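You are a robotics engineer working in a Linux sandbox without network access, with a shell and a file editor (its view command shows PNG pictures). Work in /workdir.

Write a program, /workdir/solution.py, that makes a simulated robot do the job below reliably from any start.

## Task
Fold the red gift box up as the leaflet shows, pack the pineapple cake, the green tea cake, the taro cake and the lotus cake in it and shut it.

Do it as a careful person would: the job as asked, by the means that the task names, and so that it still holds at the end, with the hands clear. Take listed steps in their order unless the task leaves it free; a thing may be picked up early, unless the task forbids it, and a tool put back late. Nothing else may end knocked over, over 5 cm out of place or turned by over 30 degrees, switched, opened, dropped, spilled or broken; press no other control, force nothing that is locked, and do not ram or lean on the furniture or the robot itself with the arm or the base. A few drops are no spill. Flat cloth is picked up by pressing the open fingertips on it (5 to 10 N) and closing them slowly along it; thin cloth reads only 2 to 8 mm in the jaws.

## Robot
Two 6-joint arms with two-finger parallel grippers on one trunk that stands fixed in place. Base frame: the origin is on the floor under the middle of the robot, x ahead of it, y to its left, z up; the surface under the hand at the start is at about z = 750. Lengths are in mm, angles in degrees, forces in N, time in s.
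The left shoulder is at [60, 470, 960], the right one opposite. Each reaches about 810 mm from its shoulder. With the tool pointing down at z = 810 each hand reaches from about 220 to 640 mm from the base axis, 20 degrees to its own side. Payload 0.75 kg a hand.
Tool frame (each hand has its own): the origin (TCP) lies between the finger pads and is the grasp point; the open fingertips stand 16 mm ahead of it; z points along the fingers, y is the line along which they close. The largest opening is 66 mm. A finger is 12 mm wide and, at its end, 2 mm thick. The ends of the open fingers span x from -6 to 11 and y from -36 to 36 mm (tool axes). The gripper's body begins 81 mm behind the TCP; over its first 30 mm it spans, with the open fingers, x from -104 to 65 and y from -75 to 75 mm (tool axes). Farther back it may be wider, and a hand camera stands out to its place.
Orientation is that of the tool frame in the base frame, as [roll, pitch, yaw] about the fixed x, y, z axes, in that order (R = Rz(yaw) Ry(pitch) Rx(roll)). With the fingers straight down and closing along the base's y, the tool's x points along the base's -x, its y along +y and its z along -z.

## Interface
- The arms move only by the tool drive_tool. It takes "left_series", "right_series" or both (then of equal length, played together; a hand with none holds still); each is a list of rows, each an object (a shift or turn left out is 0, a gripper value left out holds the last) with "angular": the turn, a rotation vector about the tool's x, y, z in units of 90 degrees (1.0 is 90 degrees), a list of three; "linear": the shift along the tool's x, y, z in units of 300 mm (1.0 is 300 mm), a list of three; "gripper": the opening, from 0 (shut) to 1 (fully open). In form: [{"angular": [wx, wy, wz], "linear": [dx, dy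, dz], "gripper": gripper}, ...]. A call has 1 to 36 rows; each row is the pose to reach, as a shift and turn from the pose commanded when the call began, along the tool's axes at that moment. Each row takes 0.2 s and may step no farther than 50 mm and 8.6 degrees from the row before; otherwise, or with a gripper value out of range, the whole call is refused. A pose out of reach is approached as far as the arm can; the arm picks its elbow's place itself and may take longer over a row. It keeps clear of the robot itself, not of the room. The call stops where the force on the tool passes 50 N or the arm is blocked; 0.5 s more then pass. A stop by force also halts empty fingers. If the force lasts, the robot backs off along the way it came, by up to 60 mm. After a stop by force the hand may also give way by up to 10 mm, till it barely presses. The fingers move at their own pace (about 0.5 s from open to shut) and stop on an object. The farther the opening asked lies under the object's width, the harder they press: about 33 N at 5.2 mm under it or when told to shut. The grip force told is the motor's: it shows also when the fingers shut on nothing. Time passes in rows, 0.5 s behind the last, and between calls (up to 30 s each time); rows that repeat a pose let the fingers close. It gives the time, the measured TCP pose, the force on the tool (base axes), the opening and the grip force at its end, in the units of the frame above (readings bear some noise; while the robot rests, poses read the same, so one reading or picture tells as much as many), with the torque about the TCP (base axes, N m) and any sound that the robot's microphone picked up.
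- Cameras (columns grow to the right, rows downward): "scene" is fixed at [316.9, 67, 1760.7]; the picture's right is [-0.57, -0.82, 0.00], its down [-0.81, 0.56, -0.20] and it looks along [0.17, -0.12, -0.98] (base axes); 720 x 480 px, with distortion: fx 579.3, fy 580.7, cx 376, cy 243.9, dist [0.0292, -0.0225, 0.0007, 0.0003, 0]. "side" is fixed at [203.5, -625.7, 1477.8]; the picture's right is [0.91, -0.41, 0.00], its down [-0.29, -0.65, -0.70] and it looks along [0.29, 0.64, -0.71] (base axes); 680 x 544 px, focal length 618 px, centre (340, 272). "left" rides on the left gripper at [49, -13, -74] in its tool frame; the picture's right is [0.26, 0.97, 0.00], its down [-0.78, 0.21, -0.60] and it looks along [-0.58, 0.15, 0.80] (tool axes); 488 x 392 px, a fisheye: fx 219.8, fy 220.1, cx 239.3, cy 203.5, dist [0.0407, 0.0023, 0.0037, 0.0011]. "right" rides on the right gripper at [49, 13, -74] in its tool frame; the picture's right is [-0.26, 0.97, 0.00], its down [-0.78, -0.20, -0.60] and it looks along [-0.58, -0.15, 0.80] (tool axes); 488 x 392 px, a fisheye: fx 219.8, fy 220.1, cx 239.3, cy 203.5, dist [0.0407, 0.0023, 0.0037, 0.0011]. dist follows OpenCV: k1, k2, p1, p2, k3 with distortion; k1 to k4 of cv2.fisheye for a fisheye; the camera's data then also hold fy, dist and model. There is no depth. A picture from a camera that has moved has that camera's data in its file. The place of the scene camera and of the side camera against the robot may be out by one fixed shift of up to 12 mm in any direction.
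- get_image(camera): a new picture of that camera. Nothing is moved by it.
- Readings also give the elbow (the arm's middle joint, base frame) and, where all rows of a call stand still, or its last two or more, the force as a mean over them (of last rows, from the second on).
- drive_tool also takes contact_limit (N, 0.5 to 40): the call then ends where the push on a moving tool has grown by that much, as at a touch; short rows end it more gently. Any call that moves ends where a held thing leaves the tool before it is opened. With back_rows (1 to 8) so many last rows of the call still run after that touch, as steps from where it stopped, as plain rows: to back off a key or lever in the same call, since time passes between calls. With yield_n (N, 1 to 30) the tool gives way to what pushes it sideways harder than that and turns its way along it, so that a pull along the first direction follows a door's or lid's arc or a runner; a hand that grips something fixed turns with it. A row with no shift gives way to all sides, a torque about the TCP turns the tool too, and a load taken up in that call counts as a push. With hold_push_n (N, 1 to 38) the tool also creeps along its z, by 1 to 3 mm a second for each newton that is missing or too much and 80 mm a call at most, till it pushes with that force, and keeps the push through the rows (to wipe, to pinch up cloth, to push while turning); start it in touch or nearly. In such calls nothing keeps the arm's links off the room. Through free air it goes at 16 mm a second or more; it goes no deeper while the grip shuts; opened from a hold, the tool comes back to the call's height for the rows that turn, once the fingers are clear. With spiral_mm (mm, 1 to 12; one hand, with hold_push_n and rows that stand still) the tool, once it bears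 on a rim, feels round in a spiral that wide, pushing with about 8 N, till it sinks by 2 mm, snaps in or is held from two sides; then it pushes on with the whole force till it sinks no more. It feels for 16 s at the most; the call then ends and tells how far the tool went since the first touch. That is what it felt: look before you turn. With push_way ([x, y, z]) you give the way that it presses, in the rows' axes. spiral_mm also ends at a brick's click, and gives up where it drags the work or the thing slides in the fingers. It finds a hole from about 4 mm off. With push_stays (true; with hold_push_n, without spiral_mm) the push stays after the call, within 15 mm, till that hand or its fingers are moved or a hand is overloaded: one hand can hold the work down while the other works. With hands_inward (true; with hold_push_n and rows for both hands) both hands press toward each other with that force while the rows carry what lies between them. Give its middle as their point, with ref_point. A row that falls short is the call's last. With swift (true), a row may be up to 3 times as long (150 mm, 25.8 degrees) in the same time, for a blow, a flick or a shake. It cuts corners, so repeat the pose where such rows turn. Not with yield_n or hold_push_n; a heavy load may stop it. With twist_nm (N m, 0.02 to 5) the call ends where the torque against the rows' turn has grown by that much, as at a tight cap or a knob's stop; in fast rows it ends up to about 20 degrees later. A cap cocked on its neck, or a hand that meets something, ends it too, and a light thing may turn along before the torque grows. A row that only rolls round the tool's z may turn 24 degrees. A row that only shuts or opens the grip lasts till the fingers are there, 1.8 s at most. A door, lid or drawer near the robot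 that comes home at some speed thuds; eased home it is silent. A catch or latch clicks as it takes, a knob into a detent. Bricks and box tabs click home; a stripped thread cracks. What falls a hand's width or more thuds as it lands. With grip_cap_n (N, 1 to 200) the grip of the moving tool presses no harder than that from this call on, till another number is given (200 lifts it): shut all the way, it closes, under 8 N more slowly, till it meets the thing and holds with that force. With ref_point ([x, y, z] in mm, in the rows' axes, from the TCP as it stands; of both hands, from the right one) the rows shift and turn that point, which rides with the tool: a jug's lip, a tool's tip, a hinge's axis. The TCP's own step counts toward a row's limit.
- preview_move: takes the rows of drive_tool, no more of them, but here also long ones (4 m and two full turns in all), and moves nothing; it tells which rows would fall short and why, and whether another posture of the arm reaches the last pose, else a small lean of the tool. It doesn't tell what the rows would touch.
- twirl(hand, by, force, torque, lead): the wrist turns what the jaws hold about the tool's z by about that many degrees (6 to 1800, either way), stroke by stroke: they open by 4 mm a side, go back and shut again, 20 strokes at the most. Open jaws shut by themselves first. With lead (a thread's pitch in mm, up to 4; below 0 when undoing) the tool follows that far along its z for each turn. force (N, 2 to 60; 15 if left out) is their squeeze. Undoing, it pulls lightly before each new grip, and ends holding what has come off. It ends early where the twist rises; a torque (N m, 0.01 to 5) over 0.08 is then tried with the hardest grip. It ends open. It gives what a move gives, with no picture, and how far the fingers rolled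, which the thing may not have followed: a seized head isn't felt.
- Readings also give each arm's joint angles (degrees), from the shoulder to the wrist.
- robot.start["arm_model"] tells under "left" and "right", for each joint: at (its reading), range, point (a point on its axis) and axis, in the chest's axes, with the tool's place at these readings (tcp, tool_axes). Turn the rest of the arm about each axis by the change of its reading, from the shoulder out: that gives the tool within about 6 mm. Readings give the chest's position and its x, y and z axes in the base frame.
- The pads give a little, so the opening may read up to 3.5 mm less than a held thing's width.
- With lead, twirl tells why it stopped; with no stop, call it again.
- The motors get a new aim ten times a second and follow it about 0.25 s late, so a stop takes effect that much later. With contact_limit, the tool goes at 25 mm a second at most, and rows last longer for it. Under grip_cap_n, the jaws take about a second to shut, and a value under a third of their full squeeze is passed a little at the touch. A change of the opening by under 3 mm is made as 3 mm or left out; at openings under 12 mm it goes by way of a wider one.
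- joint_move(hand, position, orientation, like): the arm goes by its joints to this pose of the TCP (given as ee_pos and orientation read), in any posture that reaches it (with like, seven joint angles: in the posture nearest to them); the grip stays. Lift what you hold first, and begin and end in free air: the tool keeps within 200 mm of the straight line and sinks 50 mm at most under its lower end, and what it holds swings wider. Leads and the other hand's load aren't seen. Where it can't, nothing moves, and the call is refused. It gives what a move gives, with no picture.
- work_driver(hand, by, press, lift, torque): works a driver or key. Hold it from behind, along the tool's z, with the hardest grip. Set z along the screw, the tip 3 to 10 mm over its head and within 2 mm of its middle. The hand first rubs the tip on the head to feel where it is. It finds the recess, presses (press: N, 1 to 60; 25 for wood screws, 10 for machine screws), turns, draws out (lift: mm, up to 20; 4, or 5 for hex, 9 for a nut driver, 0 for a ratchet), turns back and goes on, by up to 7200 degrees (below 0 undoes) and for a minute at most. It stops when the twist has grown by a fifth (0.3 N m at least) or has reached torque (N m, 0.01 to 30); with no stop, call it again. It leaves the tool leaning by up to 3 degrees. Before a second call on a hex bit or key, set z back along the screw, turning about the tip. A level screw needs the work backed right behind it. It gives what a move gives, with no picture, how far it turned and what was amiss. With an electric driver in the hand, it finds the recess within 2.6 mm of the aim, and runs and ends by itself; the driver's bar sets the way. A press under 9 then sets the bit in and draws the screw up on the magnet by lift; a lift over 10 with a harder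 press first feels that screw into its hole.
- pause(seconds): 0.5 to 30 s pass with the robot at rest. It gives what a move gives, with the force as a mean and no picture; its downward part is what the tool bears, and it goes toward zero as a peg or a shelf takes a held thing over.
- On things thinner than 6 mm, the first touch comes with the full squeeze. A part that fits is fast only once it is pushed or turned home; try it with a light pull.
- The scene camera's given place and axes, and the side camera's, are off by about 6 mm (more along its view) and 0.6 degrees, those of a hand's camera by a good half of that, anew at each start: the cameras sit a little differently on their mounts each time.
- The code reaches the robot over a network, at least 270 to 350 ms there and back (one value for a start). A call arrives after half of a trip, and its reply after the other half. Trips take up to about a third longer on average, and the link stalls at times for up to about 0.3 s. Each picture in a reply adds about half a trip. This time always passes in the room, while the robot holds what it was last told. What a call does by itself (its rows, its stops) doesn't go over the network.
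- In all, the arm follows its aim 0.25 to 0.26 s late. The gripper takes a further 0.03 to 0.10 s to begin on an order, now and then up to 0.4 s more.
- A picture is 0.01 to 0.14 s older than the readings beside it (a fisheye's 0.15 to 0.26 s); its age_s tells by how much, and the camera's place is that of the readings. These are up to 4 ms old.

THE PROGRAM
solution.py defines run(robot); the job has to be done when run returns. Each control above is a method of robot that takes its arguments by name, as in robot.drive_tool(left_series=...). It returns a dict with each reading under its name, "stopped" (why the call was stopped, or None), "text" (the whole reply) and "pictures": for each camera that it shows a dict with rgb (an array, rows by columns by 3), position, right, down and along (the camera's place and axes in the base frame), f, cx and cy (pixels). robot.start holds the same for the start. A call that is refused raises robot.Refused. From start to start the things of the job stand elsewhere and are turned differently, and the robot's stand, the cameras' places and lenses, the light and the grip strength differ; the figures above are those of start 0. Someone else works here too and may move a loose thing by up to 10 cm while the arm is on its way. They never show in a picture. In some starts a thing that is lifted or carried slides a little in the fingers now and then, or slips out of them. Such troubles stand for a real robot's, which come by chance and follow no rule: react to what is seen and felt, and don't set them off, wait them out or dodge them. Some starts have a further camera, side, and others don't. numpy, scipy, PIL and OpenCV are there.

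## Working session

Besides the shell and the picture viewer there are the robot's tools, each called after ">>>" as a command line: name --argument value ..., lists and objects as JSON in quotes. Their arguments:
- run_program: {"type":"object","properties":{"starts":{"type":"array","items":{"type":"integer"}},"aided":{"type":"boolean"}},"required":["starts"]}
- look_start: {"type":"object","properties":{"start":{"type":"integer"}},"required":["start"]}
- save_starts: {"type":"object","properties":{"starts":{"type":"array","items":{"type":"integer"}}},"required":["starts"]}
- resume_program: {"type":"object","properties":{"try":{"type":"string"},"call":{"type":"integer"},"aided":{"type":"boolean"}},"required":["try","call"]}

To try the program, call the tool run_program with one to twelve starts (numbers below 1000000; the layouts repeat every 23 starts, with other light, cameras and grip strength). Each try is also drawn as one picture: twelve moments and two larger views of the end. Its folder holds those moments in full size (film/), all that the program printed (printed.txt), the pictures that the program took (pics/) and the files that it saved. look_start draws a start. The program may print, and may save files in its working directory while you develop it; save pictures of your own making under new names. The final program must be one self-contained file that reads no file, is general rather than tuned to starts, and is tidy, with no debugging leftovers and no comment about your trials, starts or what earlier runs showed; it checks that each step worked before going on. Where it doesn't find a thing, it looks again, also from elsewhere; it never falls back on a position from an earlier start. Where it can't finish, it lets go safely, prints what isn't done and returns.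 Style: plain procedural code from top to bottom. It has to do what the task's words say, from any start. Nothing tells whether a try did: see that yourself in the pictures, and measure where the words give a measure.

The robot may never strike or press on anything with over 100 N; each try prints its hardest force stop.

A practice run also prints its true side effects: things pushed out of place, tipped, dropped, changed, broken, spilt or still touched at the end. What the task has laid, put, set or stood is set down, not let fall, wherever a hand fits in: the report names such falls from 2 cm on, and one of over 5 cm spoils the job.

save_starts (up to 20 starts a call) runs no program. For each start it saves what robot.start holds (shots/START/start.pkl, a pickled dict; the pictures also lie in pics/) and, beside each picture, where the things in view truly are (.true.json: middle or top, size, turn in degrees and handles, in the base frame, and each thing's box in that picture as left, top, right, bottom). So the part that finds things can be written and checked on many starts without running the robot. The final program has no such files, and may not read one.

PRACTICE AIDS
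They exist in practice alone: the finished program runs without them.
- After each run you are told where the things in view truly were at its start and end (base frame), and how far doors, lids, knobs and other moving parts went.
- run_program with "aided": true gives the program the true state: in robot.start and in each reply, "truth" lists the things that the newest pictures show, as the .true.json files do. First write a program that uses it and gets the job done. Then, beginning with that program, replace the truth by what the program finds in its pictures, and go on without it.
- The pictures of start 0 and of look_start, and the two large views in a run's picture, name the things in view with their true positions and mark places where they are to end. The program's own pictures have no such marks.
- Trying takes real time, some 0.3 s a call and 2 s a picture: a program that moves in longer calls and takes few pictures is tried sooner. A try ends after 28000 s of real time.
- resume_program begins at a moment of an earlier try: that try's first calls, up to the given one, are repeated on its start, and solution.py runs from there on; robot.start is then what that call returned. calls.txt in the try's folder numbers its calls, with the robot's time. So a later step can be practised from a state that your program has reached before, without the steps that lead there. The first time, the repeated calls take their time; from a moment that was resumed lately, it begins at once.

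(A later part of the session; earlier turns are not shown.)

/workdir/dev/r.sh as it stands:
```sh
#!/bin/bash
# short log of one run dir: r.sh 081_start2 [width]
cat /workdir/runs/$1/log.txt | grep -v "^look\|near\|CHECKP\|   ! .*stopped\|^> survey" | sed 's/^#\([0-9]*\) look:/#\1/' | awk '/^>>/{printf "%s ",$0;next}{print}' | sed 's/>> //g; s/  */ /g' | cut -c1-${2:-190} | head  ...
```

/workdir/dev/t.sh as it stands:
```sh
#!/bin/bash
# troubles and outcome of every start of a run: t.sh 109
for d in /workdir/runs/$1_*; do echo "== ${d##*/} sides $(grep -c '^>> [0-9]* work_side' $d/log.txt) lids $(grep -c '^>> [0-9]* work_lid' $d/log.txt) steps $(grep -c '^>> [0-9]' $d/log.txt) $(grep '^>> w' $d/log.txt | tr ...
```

>>> run_program --starts '[19,22,6,21,5,11]' --aided true

```text
start 19: the program ran to its end; ended at 1211 s after 568 calls; force stops 0; side effects: none; picture: runs/110_start19/film.png
truly, at the start (base frame, mm): red gift box middle [295.0, -14.0, 749.0], turned -82.0 degrees; pineapple cake middle [372.0, 193.0, 759.0], turned 99.0 degrees; red gift box inside top [299.0, -13.0, 751.0], turned -82.0 degrees; green tea cake middle [584.0, 120.0, 759.0], turned -127.0 degrees; taro cake middle [403.0, -350.0, 759.0], turned 157.0 degrees; lotus cake middle [423.0, -209.0, 759.0], turned -5.0 degrees; red gift box right inner wall middle [320.0, -186.0, 749.0], turned to 0.0 degrees (shut 90.0, open 0.0); red gift box right wall top middle [316.0, -157.0, 749.0], turned to 0.0 degrees (shut 90.0, open 0.0); red gift box right outer wall middle [312.0, -128.0, 749.0], turned to -0.0 degrees (shut 90.0, open 0.0); red gift box right back ear middle [389.0, -110.0, 749.0], turned to 0.0 degrees (shut 90.0, open 0.0); red gift box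 left back ear middle [358.0, 105.0, 749.0], turned to 0.0 degrees (shut 90.0, open 0.0); red gift box left wall top middle [274.0, 130.0, 749.0], turned to 0.0 degrees (shut 90.0, open 0.0); red gift box left outer wall middle [278.0, 100.0, 749.0], turned to -0.0 degrees (shut 90.0, open 0.0); red gift box left inner wall middle [270.0, 159.0, 749.0], turned to 0.0 degrees (shut 90.0, open 0.0); red gift box right front ear middle [232.0, -133.0, 749.0], turned to -0.0 degrees (shut 90.0, open 0.0); red gift box right lid wing middle [468.0, -86.0, 749.0], turned to 0.0 degrees (shut 90.0, open 0.0)
truly, at the end (base frame, mm): red gift box right wall top middle [424.0, 107.0, 802.0], turned to 92.8 degrees (shut 90.0, open 0.0); red gift box left wall top middle [422.0, -63.0, 802.0], turned to 93.6 degrees (shut 90.0, open 0.0); red gift box right outer wall middle [424.0, 111.0, 776.0], turned to 89.5 degrees (shut 90.0, open 0.0); red gift box right lid wing middle [423.0, 100.0, 781.0], turned to 88.8 degrees (shut 90.0, open 0.0); red gift box right inner wall middle [424.0, 104.0, 776.0], turned to 86.4 degrees (shut 90.0, open 0.0); red gift box left outer wall middle [422.0, -66.0, 776.0], turned to 89.5 degrees (shut 90.0, open 0.0); red gift box left lid wing middle [422.0, -55.0, 781.0], turned to 88.8 degrees (shut 90.0, open 0.0); red gift box left inner wall middle [422.0, -59.0, 776.0], turned to 85.6 degrees (shut 90.0, open 0.0); red gift box lid middle [423.0, 22.0, 800.0], turned to 91.5 degrees (shut 90.0, open 0.0); red gift box back wall middle [370.0, 23.0, 776.0], turned to 91.1 degrees (shut 90.0, open 0.0); red gift box front wall middle [477.0, 22.0, 775.0], turned to 89.4 degrees (shut 90.0, open 0.0); leaflet middle [758.0, -21.0, 880.0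], turned -104.0 degrees
truly, parts that move: red gift box right inner wall turns from 90 (shut) to 0 (open) degrees: 0 at the start, 0 to 118 on the way, 86.4 at the end; red gift box right wall top turns from 90 (shut) to 0 (open) degrees: 0 at the start, 0 to 97.7 on the way, 92.8 at the end; red gift box right outer wall turns from 90 (shut) to 0 (open) degrees: -0 at the start, -0 to 90.5 on the way, 89.5 at the end; red gift box right back ear turns from 90 (shut) to 0 (open) degrees: 0 at the start, -70.3 to 164.5 on the way, 89.5 at the end; red gift box left back ear turns from 90 (shut) to 0 (open) degrees: 0 at the start, -33.9 to 159.6 on the way, 89.5 at the end; red gift box left wall top turns from 90 (shut) to 0 (open) degrees: 0 at the start, 0 to 97.8 on the way, 93.6 at the end; red gift box left outer wall turns from 90 (shut) to 0 (open) degrees: -0 at the start, -0 to 90.5 on the way, 89.5 at the end; red gift box left inner wall turns from 90 (shut) to 0 (open) degrees: 0 at the start, 0 to 112.3 on the way, 85.6 at the end

start 22: the program ran to its end; ended at 1280 s after 617 calls; force stops 0; side effects: none; picture: runs/110_start22/film.png
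truly, at the start (base frame, mm): red gift box middle [432.0, 128.0, 745.0], turned -70.0 degrees; pineapple cake middle [367.0, 468.0, 755.0], turned -24.0 degrees; red gift box inside top [436.0, 129.0, 747.0], turned -70.0 degrees; green tea cake middle [472.0, 367.0, 755.0], turned 139.0 degrees; taro cake middle [489.0, -266.0, 755.0], turned -170.0 degrees; lotus cake middle [620.0, -178.0, 755.0], turned -137.0 degrees; red gift box right front ear middle [395.0, -1.0, 745.0], turned to -0.0 degrees (shut 90.0, open 0.0); red gift box left inner wall middle [372.0, 292.0, 745.0], turned to 0.0 degrees (shut 90.0, open 0.0); red gift box left wall top middle [382.0, 264.0, 745.0], turned to 0.0 degrees (shut 90.0, open 0.0); red gift box right inner wall middle [491.0, -36.0, 745.0], turned to 0.0 degrees (shut 90.0, open 0.0); red gift box right wall top middle [481.0, -8.0, 745.0], turned to 0.0 degrees (shut 90.0, open 0.0); red gift box left outer wall middle [393.0, 236.0, 745.0], turned to -0.0 degrees (shut 90.0, open 0.0); red gift box right outer wall middle [471.0, 20.0, 745.0], turned to -0.0 degrees (shut 90.0, open 0.0); red gift box left front ear middle [321.0, 203.0, 745.0], turned to -0.0 degrees (shut 90.0, open 0.0); red gift box front wall middle [357.0, 101.0, 745.0], turned to 0.0 degrees (shut 90.0, open 0.0); red gift box left back ear middle [469.0, 257.0, 745.0], turned to 0.0 degrees (shut 90.0, open 0.0)
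truly, at the end (base frame, mm): red gift box right wall top middle [423.0, 116.0, 798.0], turned to 93.3 degrees (shut 90.0, open 0.0); red gift box left wall top middle [425.0, -54.0, 798.0], turned to 92.7 degrees (shut 90.0, open 0.0); red gift box right outer wall middle [423.0, 119.0, 772.0], turned to 89.5 degrees (shut 90.0, open 0.0); red gift box right lid wing middle [423.0, 108.0, 777.0], turned to 88.8 degrees (shut 90.0, open 0.0); red gift box left outer wall middle [426.0, -58.0, 772.0], turned to 89.5 degrees (shut 90.0, open 0.0); red gift box left lid wing middle [425.0, -47.0, 777.0], turned to 88.8 degrees (shut 90.0, open 0.0); red gift box right inner wall middle [423.0, 112.0, 772.0], turned to 85.9 degrees (shut 90.0, open 0.0); red gift box left inner wall middle [425.0, -51.0, 772.0], turned to 86.5 degrees (shut 90.0, open 0.0); red gift box lid middle [424.0, 31.0, 796.0], turned to 91.5 degrees (shut 90.0, open 0.0); red gift box back wall middle [371.0, 30.0, 772.0], turned to 91.1 degrees (shut 90.0, open 0.0); red gift box front wall middle [478.0, 32.0, 772.0], turned to 89.4 degrees (shut 90.0, open 0.0); leaflet middle [802.0, 57.0, 877.0], turned -91.0 degrees
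truly, parts that move: red gift box right front ear turns from 90 (shut) to 0 (open) degrees: -0 at the start, -39 to 155.3 on the way, 89.5 at the end; red gift box left inner wall turns from 90 (shut) to 0 (open) degrees: 0 at the start, 0 to 132.2 on the way, 86.5 at the end; red gift box left wall top turns from 90 (shut) to 0 (open) degrees: 0 at the start, -2.3 to 94.4 on the way, 92.7 at the end; red gift box right inner wall turns from 90 (shut) to 0 (open) degrees: 0 at the start, 0 to 129.9 on the way, 85.9 at the end; red gift box right wall top turns from 90 (shut) to 0 (open) degrees: 0 at the start, -2.5 to 95 on the way, 93.3 at the end; red gift box left outer wall turns from 90 (shut) to 0 (open) degrees: -0 at the start, -0 to 90.6 on the way, 89.5 at the end; red gift box right outer wall turns from 90 (shut) to 0 (open) degrees: -0 at the start, -0 to 90.6 on the way, 89.5 at the end; red gift box left front ear turns from 90 (shut) to 0 (open) degrees: -0 at the start, -39 to 154.2 on the way, 89.5 at the end

start 6: the program ran to its end; ended at 1133 s after 556 calls; force stops 0; side effects: none; picture: runs/110_start6/film.png
truly, at the start (base frame, mm): red gift box middle [400.0, -163.0, 755.0], turned -56.0 degrees; pineapple cake middle [513.0, 206.0, 764.0], turned 11.0 degrees; red gift box inside top [403.0, -161.0, 756.0], turned -56.0 degrees; green tea cake middle [588.0, 127.0, 764.0], turned -1.0 degrees; taro cake middle [369.0, -386.0, 764.0], turned -53.0 degrees; lotus cake middle [606.0, -351.0, 764.0], turned 29.0 degrees; red gift box left inner wall middle [302.0, -19.0, 755.0], turned to 0.0 degrees (shut 90.0, open 0.0); red gift box left wall top middle [318.0, -43.0, 755.0], turned to 0.0 degrees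 (shut 90.0, open 0.0); red gift box left back ear middle [404.0, -29.0, 755.0], turned to 0.0 degrees (shut 90.0, open 0.0); red gift box left outer wall middle [335.0, -68.0, 755.0], turned to -0.0 degrees (shut 90.0, open 0.0); red gift box left lid wing middle [479.0, 6.0, 755.0], turned to 0.0 degrees (shut 90.0, open 0.0); red gift box left front ear middle [273.0, -118.0, 755.0], turned to -0.0 degrees (shut 90.0, open 0.0); red gift box back wall middle [466.0, -118.0, 755.0], turned to -0.0 degrees (shut 90.0, open 0.0); red gift box front wall middle [333.0, -208.0, 755.0], turned to 0.0 degrees (shut 90.0, open 0.0); red gift box lid middle [532.0, -74.0, 755.0], turned to -0.0 degrees (shut 90.0, open 0.0); red gift box right front ear middle [395.0, -297.0, 755.0], turned to -0.0 degrees (shut 90.0, open 0.0)
truly, at the end (base frame, mm): red gift box right wall top middle [413.0, 117.0, 808.0], turned to 93.0 degrees (shut 90.0, open 0.0); red gift box left wall top middle [420.0, -53.0, 808.0], turned to 93.2 degrees (shut 90.0, open 0.0); red gift box right outer wall middle [413.0, 120.0, 782.0], turned to 89.5 degrees (shut 90.0, open 0.0); red gift box right lid wing middle [413.0, 109.0, 786.0], turned to 88.8 degrees (shut 90.0, open 0.0); red gift box right inner wall middle [413.0, 113.0, 782.0], turned to 86.2 degrees (shut 90.0, open 0.0); red gift box left outer wall middle [420.0, -57.0, 782.0], turned to 89.5 degrees (shut 90.0, open 0.0); red gift box left lid wing middle [419.0, -46.0, 786.0], turned to 88.8 degrees (shut 90.0, open 0.0); red gift box left inner wall middle [419.0, -50.0, 782.0], turned to 86.0 degrees (shut 90.0, open 0.0); red gift box lid middle [416.0, 32.0, 806.0], turned to 91.4 degrees (shut 90.0, open 0.0); red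 gift box back wall middle [363.0, 30.0, 782.0], turned to 91.1 degrees (shut 90.0, open 0.0); red gift box front wall middle [471.0, 34.0, 781.0], turned to 89.3 degrees (shut 90.0, open 0.0); leaflet middle [810.0, -169.0, 886.0], turned -95.0 degrees
truly, parts that move: red gift box left inner wall turns from 90 (shut) to 0 (open) degrees: 0 at the start, 0 to 117.5 on the way, 86 at the end; red gift box left wall top turns from 90 (shut) to 0 (open) degrees: 0 at the start, -1.8 to 97.7 on the way, 93.2 at the end; red gift box left back ear turns from 90 (shut) to 0 (open) degrees: 0 at the start, -35.3 to 161.8 on the way, 89.5 at the end; red gift box left outer wall turns from 90 (shut) to 0 (open) degrees: -0 at the start, -0 to 90.5 on the way, 89.5 at the end; red gift box left lid wing turns from 90 (shut) to 0 (open) degrees: 0 at the start, 0 to 90.3 on the way, 88.8 at the end; red gift box left front ear turns from 90 (shut) to 0 (open) degrees: -0 at the start, -68.1 to 154.9 on the way, 89.5 at the end; red gift box back wall turns from 90 (shut) to 0 (open) degrees: -0 at the start, -0 to 160.4 on the way, 91.1 at the end; red gift box front wall turns from 90 (shut) to 0 (open) degrees: 0 at the start, 0 to 158.1 on the way, 89.3 at the end

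start 21: the program ran to its end; ended at 1181 s after 576 calls; force stops 0; side effects: none; picture: runs/110_start21/film.png
truly, at the start (base frame, mm): red gift box middle [356.0, 37.0, 748.0], turned -89.0 degrees; pineapple cake middle [311.0, 292.0, 757.0], turned -75.0 degrees; red gift box inside top [360.0, 37.0, 749.0], turned -89.0 degrees; green tea cake middle [508.0, 267.0, 757.0], turned 103.0 degrees; taro cake middle [426.0, -216.0, 757.0], turned -149.0 degrees; lotus cake middle [440.0, -312.0, 757.0], turned -125.0 degrees; red gift box right inner wall middle [360.0, -137.0, 748.0], turned to 0.0 degrees (shut 90.0, open 0.0); red gift box right wall top middle [359.0, -108.0, 748.0], turned to 0.0 degrees (shut 90.0, open 0.0); red gift box right outer wall middle [359.0, -78.0, 748.0], turned to -0.0 degrees (shut 90.0, open 0.0); red gift box right front ear middle [280.0, -73.0, 748.0], turned to -0.0 degrees (shut 90.0, open 0.0); red gift box right back ear middle [438.0, -70.0, 748.0], turned to 0.0 degrees (shut 90.0, open 0.0); red gift box front wall middle [276.0, 35.0, 748.0], turned to 0.0 degrees (shut 90.0, open 0.0); red gift box left front ear middle [275.0, 144.0, 748.0], turned to -0.0 degrees (shut 90.0, open 0.0); red gift box left outer wall middle [354.0, 152.0, 748.0], turned to -0.0 degrees (shut 90.0, open 0.0); red gift box left wall top middle [353.0, 182.0, 748.0], turned to 0.0 degrees (shut 90.0, open 0.0); red gift box left inner wall middle [353.0, 211.0, 748.0], turned to 0.0 degrees (shut 90.0, open 0.0)
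truly, at the end (base frame, mm): red gift box left wall top middle [420.0, -58.0, 801.0], turned to 93.6 degrees (shut 90.0, open 0.0); red gift box right wall top middle [419.0, 113.0, 801.0], turned to 93.3 degrees (shut 90.0, open 0.0); red gift box left outer wall middle [420.0, -61.0, 775.0], turned to 89.5 degrees (shut 90.0, open 0.0); red gift box left lid wing middle [419.0, -50.0, 779.0], turned to 88.8 degrees (shut 90.0, open 0.0); red gift box right outer wall middle [419.0, 116.0, 775.0], turned to 89.5 degrees (shut 90.0, open 0.0); red gift box right lid wing middle [419.0, 105.0, 779.0], turned to 88.8 degrees (shut 90.0, open 0.0); red gift box left inner wall middle [420.0, -54.0, 774.0], turned to 85.6 degrees (shut 90.0, open 0.0); red gift box right inner wall middle [419.0, 109.0, 774.0], turned to 85.9 degrees (shut 90.0, open 0.0); red gift box lid middle [419.0, 27.0, 798.0], turned to 91.5 degrees (shut 90.0, open 0.0); red gift box back wall middle [366.0, 27.0, 774.0], turned to 91.1 degrees (shut 90.0, open 0.0); red gift box front wall middle [474.0, 27.0, 774.0], turned to 89.4 degrees (shut 90.0, open 0.0); leaflet middle [779.0, -6.0, 879.0], turned -109.0 degrees
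truly, parts that move: red gift box right inner wall turns from 90 (shut) to 0 (open) degrees: 0 at the start, 0 to 114.9 on the way, 85.9 at the end; red gift box right wall top turns from 90 (shut) to 0 (open) degrees: 0 at the start, -2.8 to 95.1 on the way, 93.3 at the end; red gift box right outer wall turns from 90 (shut) to 0 (open) degrees: -0 at the start, -0 to 90.5 on the way, 89.5 at the end; red gift box right front ear turns from 90 (shut) to 0 (open) degrees: -0 at the start, -40.9 to 155.3 on the way, 89.5 at the end; red gift box right back ear turns from 90 (shut) to 0 (open) degrees: 0 at the start, -71.5 to 162.7 on the way, 89.5 at the end; red gift box front wall turns from 90 (shut) to 0 (open) degrees: 0 at the start, 0 to 151.2 on the way, 89.4 at the end; red gift box left front ear turns from 90 (shut) to 0 (open) degrees: -0 at the start, -40.9 to 153.1 on the way, 89.5 at the end; red gift box left outer wall turns from 90 (shut) to 0 (open) degrees: -0 at the start, -0 to 90.5 on the way, 89.5 at the end

start 5: the program ran to its end; ended at 1061 s after 586 calls; force stops 0; side effects: cake lotus broken; picture: runs/110_start5/film.png
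truly, at the start (base frame, mm): red gift box middle [327.0, 13.0, 754.0], turned -96.0 degrees; pineapple cake middle [473.0, 276.0, 763.0], turned 3.0 degrees; red gift box inside top [331.0, 13.0, 755.0], turned -96.0 degrees; green tea cake middle [386.0, 324.0, 763.0], turned -165.0 degrees; taro cake middle [287.0, -253.0, 763.0], turned 47.0 degrees; lotus cake middle [537.0, -143.0, 763.0], turned 50.0 degrees; red gift box right outer wall middle [316.0, -101.0, 754.0], turned to -0.0 degrees (shut 90.0, open 0.0); red gift box right wall top middle [313.0, -131.0, 754.0], turned to 0.0 degrees (shut 90.0, open 0.0); red gift box right back ear middle [395.0, -102.0, 754.0], turned to 0.0 degrees (shut 90.0, open 0.0); red gift box right inner wall middle [310.0, -160.0, 754.0], turned to 0.0 degrees (shut 90.0, open 0.0); red gift box right front ear middle [237.0, -87.0, 754.0], turned to -0.0 degrees (shut 90.0, open 0.0); red gift box back wall middle [407.0, 5.0, 754.0], turned to -0.0 degrees (shut 90.0, open 0.0); red gift box right lid wing middle [477.0, -98.0, 754.0], turned to 0.0 degrees (shut 90.0, open 0.0); red gift box front wall middle [247.0, 21.0, 754.0], turned to 0.0 degrees (shut 90.0, open 0.0); red gift box lid middle [486.0, -2.0, 754.0], turned to -0.0 degrees (shut 90.0, open 0.0); red gift box left wall top middle [341.0, 157.0, 754.0], turned to 0.0 degrees (shut 90.0, open 0.0)
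truly, at the end (base frame, mm): red gift box middle [403.0, 5.0, 754.0], turned 89.0 degrees; pineapple cake middle [473.0, 276.0, 763.0], turned 3.0 degrees; red gift box inside top [399.0, 5.0, 755.0], turned 89.0 degrees; green tea cake middle [386.0, 324.0, 763.0], turned -165.0 degrees; taro cake middle [421.0, -27.0, 766.0], turned 88.0 degrees; lotus cake middle [457.0, -337.0, 763.0], turned 50.0 degrees; red gift box right lid wing middle [309.0, 103.0, 841.0], turned to -1.4 degrees (shut 90.0, open 0.0); red gift box left lid wing middle [305.0, -89.0, 842.0], turned to 1.1 degrees (shut 90.0, open 0.0); red gift box right wall top middle [405.0, 90.0, 807.0], turned to 93.0 degrees (shut 90.0, open 0.0); red gift box left wall top middle [401.0, -81.0, 807.0], turned to 93.6 degrees (shut 90.0, open 0.0); red gift box right outer wall middle [405.0, 93.0, 781.0], turned to 89.5 degrees (shut 90.0, open 0.0); red gift box right front ear middle [436.0, 89.0, 779.0], turned to 89.5 degrees (shut 90.0, open 0.0); red gift box right back ear middle [374.0, 90.0, 779.0], turned to 89.5 degrees (shut 90.0, open 0.0); red gift box right inner wall middle [405.0, 86.0, 781.0], turned to 86.2 degrees (shut 90.0, open 0.0); red gift box left outer wall middle [401.0, -84.0, 781.0], turned to 89.5 degrees (shut 90.0, open 0.0); red gift box left front ear middle [431.0, -81.0, 779.0], turned to 89.5 degrees (shut 90.0, open 0.0)
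truly, parts that move: red gift box right outer wall turns from 90 (shut) to 0 (open) degrees: -0 at the start, -0 to 90.6 on the way, 89.5 at the end; red gift box right wall top turns from 90 (shut) to 0 (open) degrees: 0 at the start, -2.5 to 94.4 on the way, 93 at the end; red gift box right back ear turns from 90 (shut) to 0 (open) degrees: 0 at the start, -36.5 to 164.6 on the way, 89.5 at the end; red gift box right inner wall turns from 90 (shut) to 0 (open) degrees: 0 at the start, 0 to 132.8 on the way, 86.2 at the end; red gift box right front ear turns from 90 (shut) to 0 (open) degrees: -0 at the start, -46.7 to 155.6 on the way, 89.5 at the end; red gift box back wall turns from 90 (shut) to 0 (open) degrees: -0 at the start, -0 to 160.6 on the way, 89.3 at the end; red gift box right lid wing turns from 90 (shut) to 0 (open) degrees: 0 at the start, -1.8 to 2.2 on the way, -1.4 at the end; red gift box front wall turns from 90 (shut) to 0 (open) degrees: 0 at the start, 0 to 153.2 on the way, 89.4 at the end

start 11: the program ran to its end; ended at 1300 s after 603 calls; force stops 0; side effects: none; picture: runs/110_start11/film.png
truly, at the start (base frame, mm): red gift box middle [436.0, 163.0, 747.0], turned 92.0 degrees; pineapple cake middle [311.0, 386.0, 757.0], turned 55.0 degrees; red gift box inside top [432.0, 163.0, 749.0], turned 92.0 degrees; green tea cake middle [538.0, 401.0, 757.0], turned 78.0 degrees; taro cake middle [335.0, -302.0, 757.0], turned -180.0 degrees; lotus cake middle [493.0, -225.0, 757.0], turned -133.0 degrees; red gift box left inner wall middle [442.0, -11.0, 747.0], turned to 0.0 degrees (shut 90.0, open 0.0); red gift box left back ear middle [361.0, 52.0, 747.0], turned to 0.0 degrees (shut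 90.0, open 0.0); red gift box right inner wall middle [430.0, 337.0, 747.0], turned to 0.0 degrees (shut 90.0, open 0.0); red gift box left wall top middle [441.0, 18.0, 747.0], turned to 0.0 degrees (shut 90.0, open 0.0); red gift box right wall top middle [431.0, 308.0, 747.0], turned to 0.0 degrees (shut 90.0, open 0.0); red gift box left lid wing middle [279.0, 61.0, 747.0], turned to 0.0 degrees (shut 90.0, open 0.0); red gift box left outer wall middle [440.0, 48.0, 747.0], turned to -0.0 degrees (shut 90.0, open 0.0); red gift box right outer wall middle [432.0, 278.0, 747.0], turned to -0.0 degrees (shut 90.0, open 0.0); red gift box right front ear middle [511.0, 274.0, 747.0], turned to -0.0 degrees (shut 90.0, open 0.0); red gift box right back ear middle [353.0, 269.0, 747.0], turned to 0.0 degrees (shut 90.0, open 0.0)
truly, at the end (base frame, mm): red gift box right wall top middle [421.0, 111.0, 800.0], turned to 93.4 degrees (shut 90.0, open 0.0); red gift box left wall top middle [420.0, -59.0, 800.0], turned to 93.6 degrees (shut 90.0, open 0.0); red gift box right outer wall middle [421.0, 114.0, 774.0], turned to 89.5 degrees (shut 90.0, open 0.0); red gift box right lid wing middle [421.0, 103.0, 779.0], turned to 88.8 degrees (shut 90.0, open 0.0); red gift box left outer wall middle [420.0, -63.0, 774.0], turned to 89.5 degrees (shut 90.0, open 0.0); red gift box right inner wall middle [421.0, 107.0, 774.0], turned to 85.8 degrees (shut 90.0, open 0.0); red gift box left lid wing middle [420.0, -51.0, 779.0], turned to 88.8 degrees (shut 90.0, open 0.0); red gift box left inner wall middle [420.0, -55.0, 774.0], turned to 85.6 degrees (shut 90.0, open 0.0); red gift box lid middle [420.0, 26.0, 798.0], turned to 91.3 degrees (shut 90.0, open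 0.0); red gift box back wall middle [367.0, 26.0, 774.0], turned to 91.2 degrees (shut 90.0, open 0.0); red gift box front wall middle [475.0, 26.0, 774.0], turned to 89.3 degrees (shut 90.0, open 0.0); leaflet middle [787.0, 54.0, 878.0], turned -82.0 degrees
truly, parts that move: red gift box left inner wall turns from 90 (shut) to 0 (open) degrees: 0 at the start, 0 to 117.5 on the way, 85.6 at the end; red gift box left back ear turns from 90 (shut) to 0 (open) degrees: 0 at the start, -74.9 to 161.8 on the way, 89.5 at the end; red gift box right inner wall turns from 90 (shut) to 0 (open) degrees: 0 at the start, 0 to 124.2 on the way, 85.8 at the end; red gift box left wall top turns from 90 (shut) to 0 (open) degrees: 0 at the start, -2.5 to 96.3 on the way, 93.6 at the end; red gift box right wall top turns from 90 (shut) to 0 (open) degrees: 0 at the start, -2.5 to 94.9 on the way, 93.4 at the end; red gift box left lid wing turns from 90 (shut) to 0 (open) degrees: 0 at the start, 0 to 93.5 on the way, 88.8 at the end; red gift box left outer wall turns from 90 (shut) to 0 (open) degrees: -0 at the start, -0 to 90.5 on the way, 89.5 at the end; red gift box right outer wall turns from 90 (shut) to 0 (open) degrees: -0 at the start, -0 to 90.6 on the way, 89.5 at the end
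```

```bash
cd /workdir/dev && ./t.sh 110; ./r.sh 110_start5 220 | tail -50
```

```text
== 110_start11 sides 6 lids 1 steps 39  w 8.1 w 18.3
The box is folded, packed and shut.
== 110_start19 sides 6 lids 1 steps 38  w 20.1 w 19.2
The box is folded, packed and shut.
== 110_start21 sides 6 lids 1 steps 38  w 8.4 w 19.2
TROUBLE the lotus cake isn't in the fingers ['pack:1396', 'pick:1357']
The box is folded, packed and shut.
== 110_start22 sides 6 lids 1 steps 38  w 9.0 w 7.9
The box is folded, packed and shut.
== 110_start5 sides 6 lids 0 steps 32  w 11.9 w 8.0
   ! 82 heard: crack
TROUBLE the lotus cake isn't in the fingers ['pack:1396', 'pick:1357']
TROUBLE the lotus cake isn't in the fingers ['pack:1396', 'pick:1357']
TROUBLE the lotus cake isn't in the fingers ['pack:1396', 'pick:1357']
TROUBLE the lotus cake isn't in the fingers ['pack:1396', 'pick:1357']
TROUBLE the lotus cake isn't packed ['pack_cakes:1705']
Not done: pack the cakes; shut the lid.
== 110_start6 sides 6 lids 1 steps 37  w 8.1 w 18.5
The box is folded, packed and shut.
2 find_blank 44 clear_bench found (6s, 8 pics) p[470. 275.] err [-3. -0.8] 1 g[385. 321.] err [-1.4 -3. ] 0 t[ 288. -253.] err [ 1.3 -0. ] 1 l[ 538. -143.] err [ 0.6 -0.5] 0 
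54 park taro 68 park lotus ! 82 heard: crack
83 place_blank #0 | box 327 13 754 -96 t0
89 drag_blank #1 | box 367 11 754 -165 t0
100 drag_blank #2 | box 364 30 754 -175 t0
111 raise_walls 111 work_front left #3 front=25 | box 364 30 754 -175 t0
129 work_front left #4 fear+=-35 fear-=-35 front=80 | box 365 30 754 -175 t0
142 work_back right #5 lid=27 | box 365 30 754 -175 t0
159 work_back right #6 back=80 bear+=-36 bear-=-36 lid=-48 | box 364 31 754 -176 t0
176 fold_ears left + 176 turn_box #7 bear-=-28 | box 407 1 754 90 t0
190 work_ears left #8 bear+=84 fear+=79 | box 406 0 754 90 t0
206 fold_ears right - 206 work_ears right #9 bear-=83 fear-=78 | box 406 0 754 90 t0
222 fold_side left + 222 work_side left + #10 inner+=37 | box 406 0 754 90 t0
237 work_side left + #11 inner+=28 outer+=43 | box 405 0 754 90 t0
253 work_side left + w 11.9 ! 268 heard: click, click
#12 bear+=90 bear-=80 fear+=90 inner+=100 outer+=90 top+=79 | box 405 1 754 90 t0
281 fold_side right - 281 work_side right - #13 inner-=33 | box 403 4 754 90 t0
299 work_side right - #14 bear-=83 fear-=82 inner-=30 outer-=40 | box 402 7 754 89 t0
315 work_side right - w 8.0 ! 330 heard: click, click
#15 bear-=90 inner-=100 outer-=90 top-=79 | box 402 6 754 89 t0
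341 press_tops 345 pack_cakes #16 fear-=90 inner+=86 inner-=85 lid=-49 top+=93 top-=95 | box 402 5 754 89 t0
351 pack taro #17 | box 403 5 754 89 t0
381 pack lotus TROUBLE the lotus cake isn't in the fingers ['pack:1396', 'pick:1357']
#18 trouble: back=89 front=89 | box 403 5 754 89 t0
found (4s, 18 pics) l[ 457. -334.] err [0.1 2.6] 0 
430 pack lotus TROUBLE the lotus cake isn't in the fingers ['pack:1396', 'pick:1357']
#19 trouble: | box 403 5 754 89 t0
found (4s, 18 pics) l[ 457. -334.] err [0.1 2.6] 0 
482 pack lotus TROUBLE the lotus cake isn't in the fingers ['pack:1396', 'pick:1357']
#20 trouble: | box 403 5 754 89 t0
found (4s, 18 pics) l[ 453. -339.] err [-3.8 -1.9] -1 
529 pack lotus TROUBLE the lotus cake isn't in the fingers ['pack:1396', 'pick:1357']
#21 trouble: | box 403 5 754 89 t0
found (4s, 18 pics) l[ 457. -342.] err [ 0.2 -5.2] 1 
TROUBLE the lotus cake isn't packed ['pack_cakes:1705']
#22 trouble: | box 403 5 754 89 t0
Not done: pack the cakes; shut the lid.
```

```bash
cd /workdir/dev && cat p.py z.py
```

```text
# ---------------------------------------------------------------- the cakes

FACES = [(54.0, 33.0, 22.0), (54.0, 22.0, 33.0), (33.0, 22.0, 54.0)]


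def patch(pic, frame, half):
    """Logarithm of the picture on a frame's xy plane, one cell a millimetre."""
    X, Y = np.mgrid[-half:half + 1, -half:half + 1]
    at = project(pic, apply(inv(pic["pose"]) @ frame, np.stack([X, Y, 0 * X], -1))).astype(np.float32)
    return np.log(cv2.remap(redness(pic)[1], at[..., 0], at[..., 1], cv2.INTER_LINEAR, borderMode=cv2.BORDER_REPLICATE) + 0.1)


def fit_face(pic, xy, size, reach=22):
    """The best match of a carton's top face near a place: how sharply the colour changes all round it, and its pose."""
    a, b, half = int(size[0]), int(size[1]), reach + 32
    long, short = (a - 4) // 2 | 1, (b - 4) // 2 | 1

    def match(yaw):
        frame = level(*xy, STATE["box"][2, 3] + size[2], np.radians(yaw))
        image = cv2.GaussianBlur(patch(pic, frame, half), (0, 0), 0.8)
        image -= 0.8 * image.mean(2, keepdims=True)
        ends = np.linalg.norm(cv2.blur(np.gradient(image, axis=0), (short, 1)), axis=2)
        sides = np.linalg.norm(cv2.blur(np.gradient(image, axis=1), (1, long)), axis=2)
        edges = [np.roll(ends, (k, s * (short // 2)), (0, 1)) for k in (a // 2, a // 2 - a) for s in (1, -1)]
        edges += [np.roll(sides, (s * (long // 2), k), (0, 1)) for k in (b // 2, b // 2 - b) for s in (1, -1)]
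        score = (8 / np.sum(1 / (np.array(edges) + 1e-6), 0))[32:-32, 32:-32]
        i, j = np.unravel_index(np.argmax(score), score.shape)
        return score[i, j], yaw, frame @ shift(i - reach + a % 2 / 2, j - reach + b % 2 / 2, 0)

    yaw = max(map(match, range(0, 180, 5)), key=FIRST)[1]
    return max(map(match, range(yaw - 3, yaw + 4)), key=FIRST)[::2]


def tint(pic, top, size):
    """Colour of a top face against the table round it: red and blue over green, and brightness."""
    image = patch(pic, top, 55)
    a, b = int(size[0] / 2) - 3, int(size[1] / 2) - 3
    ring = np.vstack([image[0], image[-1], image[:, 0], image[:, -1]])
    table = np.median(ring[ring.min(1) >= np.median(ring.min(1))], 0)
    r, g, b = np.mean(image[55 - a:56 + a, 55 - b:56 + b], (0, 1)) - table
    return np.array([r - g, b - g, g])


TINTS = {"pineapple": (0.16, -0.92), "green tea": (-0.29, -0.38), "taro": (0.16, 0.33), "lotus": (0.06, -0.045)}


def check_cake(pic, name, xy, reach=22):
    """The named cake near a place in a picture: the sharpness of its edges, its top face and its size; None if it isn't there."""
    found = []
    for size in FACES:
        sharpness, top = fit_face(pic, xy, size, reach)
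        colour = tint(pic, top, size)
        odd = np.log(complex(*colour[:2]) / complex(*TINTS[name]) + 1e-9)
        if sharpness > 0.006 and abs(odd.real) < 1.1 and abs(odd.imag) < 0.55 and colour[2] > -1.1:
            found.append((sharpness * (1 if size == FACES[0] else 0.6), top, size))
    return max(found, key=FIRST, default=None)


def confirm_cake(pics, name, xy):
    """Like check_cake, for the fit that the other pictures bear out best, and with the sum of their sharpness."""
    fits = sorted(filter(None, (check_cake(pic, name, xy, 14) for pic in pics)), key=FIRST)
    backed = [(sum(sharpness for sharpness, T, faces in fits[:i] if faces == size and alike(T, top, 9)), top, size)
              for i, (_, top, size) in enumerate(fits)]
    return max(backed, key=FIRST, default=(0, None, None))


def alike(A, B, within):
    """Whether two poses of a cake's top face are nearly the same."""
    return np.linalg.norm((A - B)[:2, 3]) < within and abs(A[:2, 0] @ B[:2, 0]) > 0.975


def spot_cakes(pics):
    """For each cake, the places where the pictures agree on a blot of its tint, the likeliest first."""
    sums, count = dict.fromkeys(TINTS, 0), 0.3
    for pic in pics:
        red, even = (from_above(pic, image, STATE["box"][2, 3] + 18, 3.0) for image in redness(pic))
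        seen = even.max(2) > 0.35
        card = cv2.dilate(cv2.erode(np.uint8(red > 0.2), np.ones((4, 4))), np.ones((11, 11))) > 0
        chroma = np.log((even[..., ::2] + 0.1) / (even[..., 1:2] + 0.1)) * (seen & ~card)[..., None]
        table = [cv2.medianBlur(np.uint8(np.clip(128 + 400 * chroma[..., k], 0, 255)), 35) / 400 - 0.32 for k in (0, 1)]
        for name, colour in TINTS.items():
            share = (chroma[..., 0] - table[0] + 1j * (chroma[..., 1] - table[1])) / complex(*colour)
            blot = np.clip(share.real - 0.7 * np.abs(share.imag), -1, 1) * (seen & ~card) * np.where(np.abs(share) < 6, 1, -1)
            sums[name] += seen * (cv2.blur(blot, (11, 11)) - 2 * np.abs(cv2.blur(blot, (35, 35))))
        count += seen
    places = {}
    for name in TINTS:
        score = cv2.GaussianBlur(sums[name] / count, (0, 0), 1.5)
        peaks = np.argwhere((score == cv2.dilate(score, np.ones((21, 21)))) & (score > 0.1))
        spots = [3.0 * at - [0, 750] for at in sorted(peaks, key=lambda at: -score[tuple(at)])]
        places[name] = [xy for xy in spots if 200 < xy[0] < 760 and abs(xy[1]) < 650][:4]
    return places


def find_cakes(names):
    """Look the table over, from other places if need be, till the named cakes are found."""
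    pics, missing = [], list(names)
    for waists, enough in (((35, 0), 0.025), ((-20, 55), 0.02), ((15, 70), 0.01)):
        for waist in waists:
            for hands in ([HANDS] if waist < 40 else [HANDS[:1], HANDS[1:]]):
                rows = {hand: swing(hand, np.r_[np.radians(waist) * (hand in hands), HOME[1:]], 66) for hand in HANDS}
                send({hand: rows[hand] + rows[hand][-1:] for hand in HANDS})
                pics += [snap(name) for name in hands + tuple(STATE["fixed"])]
        places = spot_cakes(pics)
        for name in list(missing):
            support, *fit = max((confirm_cake(pics, name, xy) for xy in places[name]), key=FIRST, default=[0])
            if support > enough:
                STATE["cakes"][name] = fit
                missing.remove(name)
        if not missing:
            return pics
    raise Trouble("not found: " + ", ".join(missing))


def choose_grasp(top, packing):
    """The hand and the fingertips' pose on a cake; for packing upright and on its ends."""
    choices = []
    for hand in HANDS:
        for quarter in (1, 3) if packing else range(4):
            for tilt in (0,) if packing else (0, 15, -15, 30, -30, 40, -40):
                grasp = shift(0, 0, -5) @ turn(2, quarter * np.pi / 2) @ turn(1, np.radians(180 + tilt)) @ shift(0, 0, 5 if packing else 9)
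                T = top @ grasp
                if (all(reachable(hand, shift(6, -6 * SIDE[hand], z) @ T) for z in (0, 45)) and reachable(hand, T @ shift(0, 0, -80))
                        and apply(T, HAND_CORNERS[HAND_CORNERS[:, 2] < 0])[:, 2].min() > STATE["box"][2, 3] + 32):
                    q = joints_for(hand, T)
                    choices.append((abs(tilt) / 15 + quarter % 2 + abs(q[5]) / 2 - SIDE[hand] * top[1, 3] / 100, hand, grasp))
    return min(choices, key=FIRST)[1:] if choices else None


def pick(name, packing):
    """Go over a cake, look at it from there, and take it gently; gives the hand and its grasp."""
    for _ in range(5):
        top, size = STATE["cakes"][name]
        choice = choose_grasp(top, packing)
        if choice is None:
            raise Trouble("the %s cake is out of reach" % name)
        hand, grasp = choice
        above = top @ grasp @ shift(0, 0, -80)
        send({hand: swing(hand, joints_for(hand, above), 66), other(hand): swing(other(hand), HOME)})
        settle(hand, 2)
        fit = check_cake(snap(hand), name, top[:2, 3])
        if fit is None:
            find_cakes([name])
            continue
        STATE["cakes"][name] = fit[1:]
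        seen = fit[1] @ turn(2, np.pi * (fit[1][:2, 0] @ top[:2, 0] < 0))
        if fit[2] == size and alike(seen, top, 12):
            break
    else:
        raise Trouble("the %s cake doesn't stay in its place" % name)
    move(hand, seen @ grasp @ shift(0, 0, -28))
    settle(hand)
    move(hand, seen @ grasp, speed=40)
    settle(hand)
    move(hand, grip=0, grip_cap_n=2)
    STATE["carrying"] = hand, seen @ grasp
    move(hand, shift(0, 0, 34) @ seen @ grasp, speed=60)
    if abs(STATE["reply"][hand + "_grip_width"] - np.abs(grasp[:2, 1]) @ size[:2]) > 8:
        raise Trouble("the %s cake isn't in the fingers" % name)
    return hand, grasp


def in_the_way(xy, margin=0):
    """Whether a cake there would be met by the blank on its way, or by the hands at work."""
    start, goal = ((T @ MIDDLE)[:2, 3] for T in (STATE["box"], STATE["bench"]))
    return min(np.linalg.norm(np.linspace(start, goal, 12) - xy, axis=1) - np.linspace(265, 290, 12)) < margin


def park(name):
    """Set a cake down on a free place beside the work, within easy reach."""
    hand, grasp = pick(name, False)
    start, size = ARM[hand]["aim"] @ inv(grasp), STATE["cakes"][name][1]
    others = [top[:2, 3] for key, (top, _) in STATE["cakes"].items() if key != name]
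    spots = [np.array([x, SIDE[hand] * y]) for x in range(340, 521, 30) for y in range(300, 581, 35)]
    spots = [xy for xy in spots if not in_the_way(xy, 30) and on_table(xy, 60) and all(np.linalg.norm(xy - p) > 105 for p in others)]
    for xy in sorted(spots, key=lambda xy: xy[0] + abs(xy[1])):
        for spin in np.radians([0, 30, -30, 60, -60, 90, -90, 120, -120]):
            path = [shift(*(t * (xy - start[:2, 3])), 0) @ start @ turn(2, t * spin) for t in np.linspace(0, 1, 9)]
            goal = shift(0, 0, -34) @ path[-1]
            if all(reachable(hand, T @ grasp) for T in path + [goal]) and reachable(hand, goal @ grasp @ shift(0, 0, -65)):
                move(hand, *[T @ grasp for T in path], speed=140)
                move(hand, goal @ grasp, speed=40)
                STATE["cakes"][name], STATE["carrying"] = (goal, size), None
                return release(hand, 66)
    move(hand, shift(0, 0, -34) @ start @ grasp, speed=40)
    raise Trouble("there is no free place for the %s cake" % name)


def pack(name, u, v):
    """Set a cake down on the floor of the box."""
    if choose_grasp(STATE["cakes"][name][0], True) is None:
        park(name)
    hand = choose_grasp(STATE["cakes"][name][0], True)[0]
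    goal = level(STATE["bench"][0, 3] + 10, 45 * SIDE[hand], STATE["box"][2, 3], np.pi / 2)
    if not reachable(hand, tool([u - 12 * SIDE[hand], v, 90], -UP, [0, 1, 0])):
        bring(goal)
        look()
    hand, grasp = pick(name, True)
    size = STATE["cakes"][name][1]
    goals = [STATE["box"] @ level(u, v, CARD + size[2], yaw) @ grasp for yaw in (0, np.pi)]
    goal = min(goals, key=lambda T: T[0, 0])
    over = shift(0, 0, 70) @ goal
    near = shift(0, SIDE[hand] * 190 - (goal - STATE["box"])[1, 3], 0)
    move(hand, *straight(hand, near @ shift(0, 0, 32) @ goal), near @ over, over, speed=140)
    settle(hand)
    move(hand, shift(0, 0, 26) @ goal, speed=60)
    settle(hand)
    move(hand, goal, speed=30)
    STATE["cakes"][name], STATE["carrying"] = (goal @ inv(grasp), size), None
    move(hand, grip=size[0] + 7)
    move(hand, shift(0, 0, 20) @ goal, speed=40)
    move(hand, over, near @ over, grip_cap_n=200)


# ---------------------------------------------------------------- the job

def attempt(step, *args):
    """Do a step; where it goes wrong, let go and say so."""
    try:
        step(*args)
        return True
    except (Trouble, STATE["robot"].Refused) as why:
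        print("%s: %s" % (step.__name__, why))
        recover()
        return False


def find_blank():
    for _ in range(3):
        STATE["box"] = max((search_blank(snap(name), 750) for name in STATE["fixed"]), key=FIRST)[1]
        STATE.update(views=[], places=[])
        good = survey()
        if min(good[hand] for hand in HANDS) >= 4:
            return
    raise Trouble("the flat box isn't found")


def clear_bench():
    """Choose the place to work at, and set the cakes that lie in the way aside."""
    find_table(find_cakes(TINTS))
    x = next(x for x in range(int(np.clip((STATE["box"] @ MIDDLE)[0, 3] - 25, 362, 405)), 600, 5) if on_table((x, 0), 65))
    lid = np.sign(STATE["box"][1, 1])
    STATE["bench"] = level(x, -30 * lid, STATE["box"][2, 3], np.pi * (lid < 0))
    for _ in range(10):
        names = [name for name, (top, _) in STATE["cakes"].items() if in_the_way(top[:2, 3])]
        if not names:
            return
        name = min(names, key=lambda name: STATE["cakes"][name][0][0, 3])
        if not attempt(park, name):
            find_cakes([name])
    raise Trouble("the cakes can't be moved out of the way")


def away(goal):
    """How far the box is from a pose."""
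    return np.linalg.norm(untwist(inv(goal) @ STATE["box"]) * [1, 1, 1, 200, 200, 200])


def place_blank():
    """Drag the blank to the bench; where the fingertips slip on it, push it by its edge."""
    step, fallback = drag_blank, push_blank
    look()
    for _ in range(16):
        before = STATE["box"]
        if away(STATE["bench"]) < 34:
            return
        done = attempt(step, STATE["bench"])
        expected = away(before)
        look()
        if not done or away(before) < 0.35 * expected:
            step, fallback = fallback, step
    raise Trouble("the flat box doesn't slide into place")


def work_front(hand, s):
    hold(other(hand), 28 * s, 30, 40)
    if STATE["folds"]["front"] < 15:
        pry(hand, crease("front", 28 * s), 53, 65)
        let_go(hand, 40)
    else:
        press_front_wall(hand, 165)
    let_go(other(hand))


def work_back(hand, s):
    if STATE["folds"]["back"] + STATE["folds"]["lid"] < 17:
        hold(other(hand), 0, -12, 15)
        pry(hand, crease("lid"), 151, 70)
        let_go(hand, 40)
    else:
        hold(other(hand), 40 * s, -14, 15)
        press_back_wall(hand, 172)
    let_go(other(hand))


def raise_walls():
    s = np.sign(STATE["box"][1, 1])
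    behind, before = HANDS[::int(s)]
    for _ in range(5):
        attempt(work_front, before, s)
        look("front", "fear+", "fear-")
        if STATE["folds"]["front"] > 65:
            break
    else:
        raise Trouble("the front wall doesn't stay up")
    for _ in range(5):
        attempt(work_back, behind, s)
        look("back lid", "tuck", "bear+", "bear-")
        if STATE["folds"]["back"] > 62:
            break
    else:
        raise Trouble("the back wall doesn't stay up")


def face_box():
    """See that the box stands between the arms with its lid toward the robot."""
    goal = level(max(407, STATE["bench"][0, 3]), 0, STATE["box"][2, 3], np.pi / 2)
    for limit in (17, 22, 26, 30):
        if away(goal) < limit:
            return
        attempt(turn_box, goal)
        look()
    raise Trouble("the box doesn't turn")


def work_ears(hand, names):
    hold(other(hand), -32 * SIDE[hand], 0)
    for name in names:
        fold_ear(hand, name)
    let_go(other(hand))


def fold_ears(hand, n):
    for _ in range(4):
        names = [name for name in ("fear" + n, "bear" + n) if STATE["folds"][name] < 70]
        if not names:
            return
        face_box()
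        attempt(work_ears, hand, names)
        look("front", "back", *names)
    raise Trouble("the ears don't stay in")


def work_side(hand, n):
    holder, far = other(hand), "+-"[n == "+"]
    angles = [STATE["folds"][name + n] for name in ("outer", "top", "inner")]
    if angles[0] < 25:
        hold(holder, -32 * SIDE[hand], 0)
        if sum(angles) < 12:
            pry(hand, crease("inner" + n) @ shift(-3, 0, 0), 54.2, 76)
            let_go(hand, 40)
        elif sum(angles) < 28:
            raise_side(hand, n)
        else:
            lift_side(hand, n)
        let_go(holder)
    elif STATE["folds"]["outer" + far] > 80:
        hold(holder, -38 * SIDE[hand], -18, 20)
        roll_side(hand, n)
        step_back(holder)
        latch_side(hand, n)
    else:
        roll_side(hand, n, hold_ears(holder, far))
        latch_side(hand, n)


def fold_side(hand, n):
    names = [name + n for name in ("outer", "top", "inner", "fear", "bear")]
    for _ in range(9):
        face_box()
        STATE["heard"] = []
        attempt(work_side, hand, n)
        if not STATE["heard"]:
            STATE["folds"]["top" + n] = min(35, STATE["folds"]["top" + n])
        look("outer%s inner%s" % (n, n), "front", "back")
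        if STATE["heard"] and STATE["folds"]["outer" + n] > 80:
            STATE["folds"].update(dict.fromkeys(names, 90))
            STATE["loose"] -= set(names)
            return
    raise Trouble("a side wall doesn't click in")


def pack_cakes():
    look()
    names = sorted(TINTS, key=lambda name: STATE["cakes"][name][0][1, 3])
    for name, (u, v) in zip(names, ((-30, -17), (-30, 25), (30, -17), (30, 25))):
        for _ in range(4):
            if attempt(pack, name, u, v):
                break
            find_cakes([name])
        else:
            raise Trouble("the %s cake isn't packed" % name)
        look()


def fold_flaps():
    goal = level(max(430, STATE["bench"][0, 3]), 25, STATE["box"][2, 3], np.pi / 2)
    for _ in range(10):
        folds = STATE["folds"]
        wings = [(hand, name) for hand, name in zip(HANDS, ("wing+", "wing-")) if folds[name] < 72]
        if away(goal) > 25:
            attempt(bring, goal)
            look()
        elif wings and folds["tuck"] < 25:
            attempt(work_wing, *wings[0])
            look("lid", wings[0][1])
        elif folds["tuck"] < 35:
            attempt(work_tuck)
            look("lid tuck")
        else:
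            return
    raise Trouble("the lid's flaps don't stay folded")


def shut_lid():
    for _ in range(4):
        fold_flaps()
        pressed = attempt(work_lid)
        look("lid tuck")
        if pressed and STATE["folds"]["lid"] > 78:
            return
    raise Trouble("the lid doesn't stay shut")


def run(robot):
    job = [("find the flat box", find_blank), ("find the cakes and make room", clear_bench), ("bring the flat box to hand", place_blank),
           ("raise the front and back walls", raise_walls),
           ("turn the left ears in", fold_ears, "left", "+"), ("turn the right ears in", fold_ears, "right", "-"),
           ("roll the left side wall in", fold_side, "left", "+"), ("roll the right side wall in", fold_side, "right", "-"),
           ("press the side walls home", press_tops), ("pack the cakes", pack_cakes), ("shut the lid", shut_lid)]
    begin(robot)
    while job and attempt(*job[0][1:]):
        job.pop(0)
    if job:
        print("Not done: %s." % "; ".join(map(FIRST, job)))
    else:
        print("The box is folded, packed and shut.")
```

```bash
cd /workdir/runs/110_start5 && ls | head -40; sed -n 52,86p calls.txt | cut -c1-260; grep -n "park\|crack" printed.txt | head; sed -n 1,30p printed.txt | cut -c1-250
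```

```text
100.ck
111.ck
129.ck
142.ck
159.ck
176.ck
190.ck
2.ck
206.ck
222.ck
237.ck
253.ck
281.ck
299.ck
315.ck
341.ck
345.ck
351.ck
381.ck
430.ck
44.ck
482.ck
529.ck
54.ck
68.ck
83.ck
89.ck
calls.txt
end.ck
film
film.png
log.txt
near354.pkl
near384.pkl
near435.pkl
near437.pkl
near485.pkl
near487.pkl
near533.pkl
near535.pkl
52 96.6 s get_image
53 97.0 s get_image
54 97.5 s get_image
55 105.9 s drive_tool
56 107.5 s drive_tool
57 107.8 s get_image
58 109.9 s drive_tool
59 111.1 s drive_tool
60 112.4 s drive_tool
61 113.6 s drive_tool
62 115.6 s drive_tool
63 119.2 s drive_tool
64 121.0 s drive_tool
65 123.0 s drive_tool
66 125.2 s drive_tool
67 126.6 s drive_tool
68 128.8 s drive_tool
69 131.6 s drive_tool
70 132.9 s drive_tool
71 133.2 s get_image
72 135.3 s drive_tool
73 136.5 s drive_tool
74 137.7 s drive_tool
75 138.9 s drive_tool
76 141.0 s drive_tool
77 142.2 s drive_tool
78 146.0 s drive_tool
79 147.8 s drive_tool
80 150.7 s drive_tool
81 153.4 s drive_tool
82 154.8 s drive_tool
83 156.8 s drive_tool
84 160.5 s drive_tool
85 163.7 s drive_tool
86 164.0 s get_image
```

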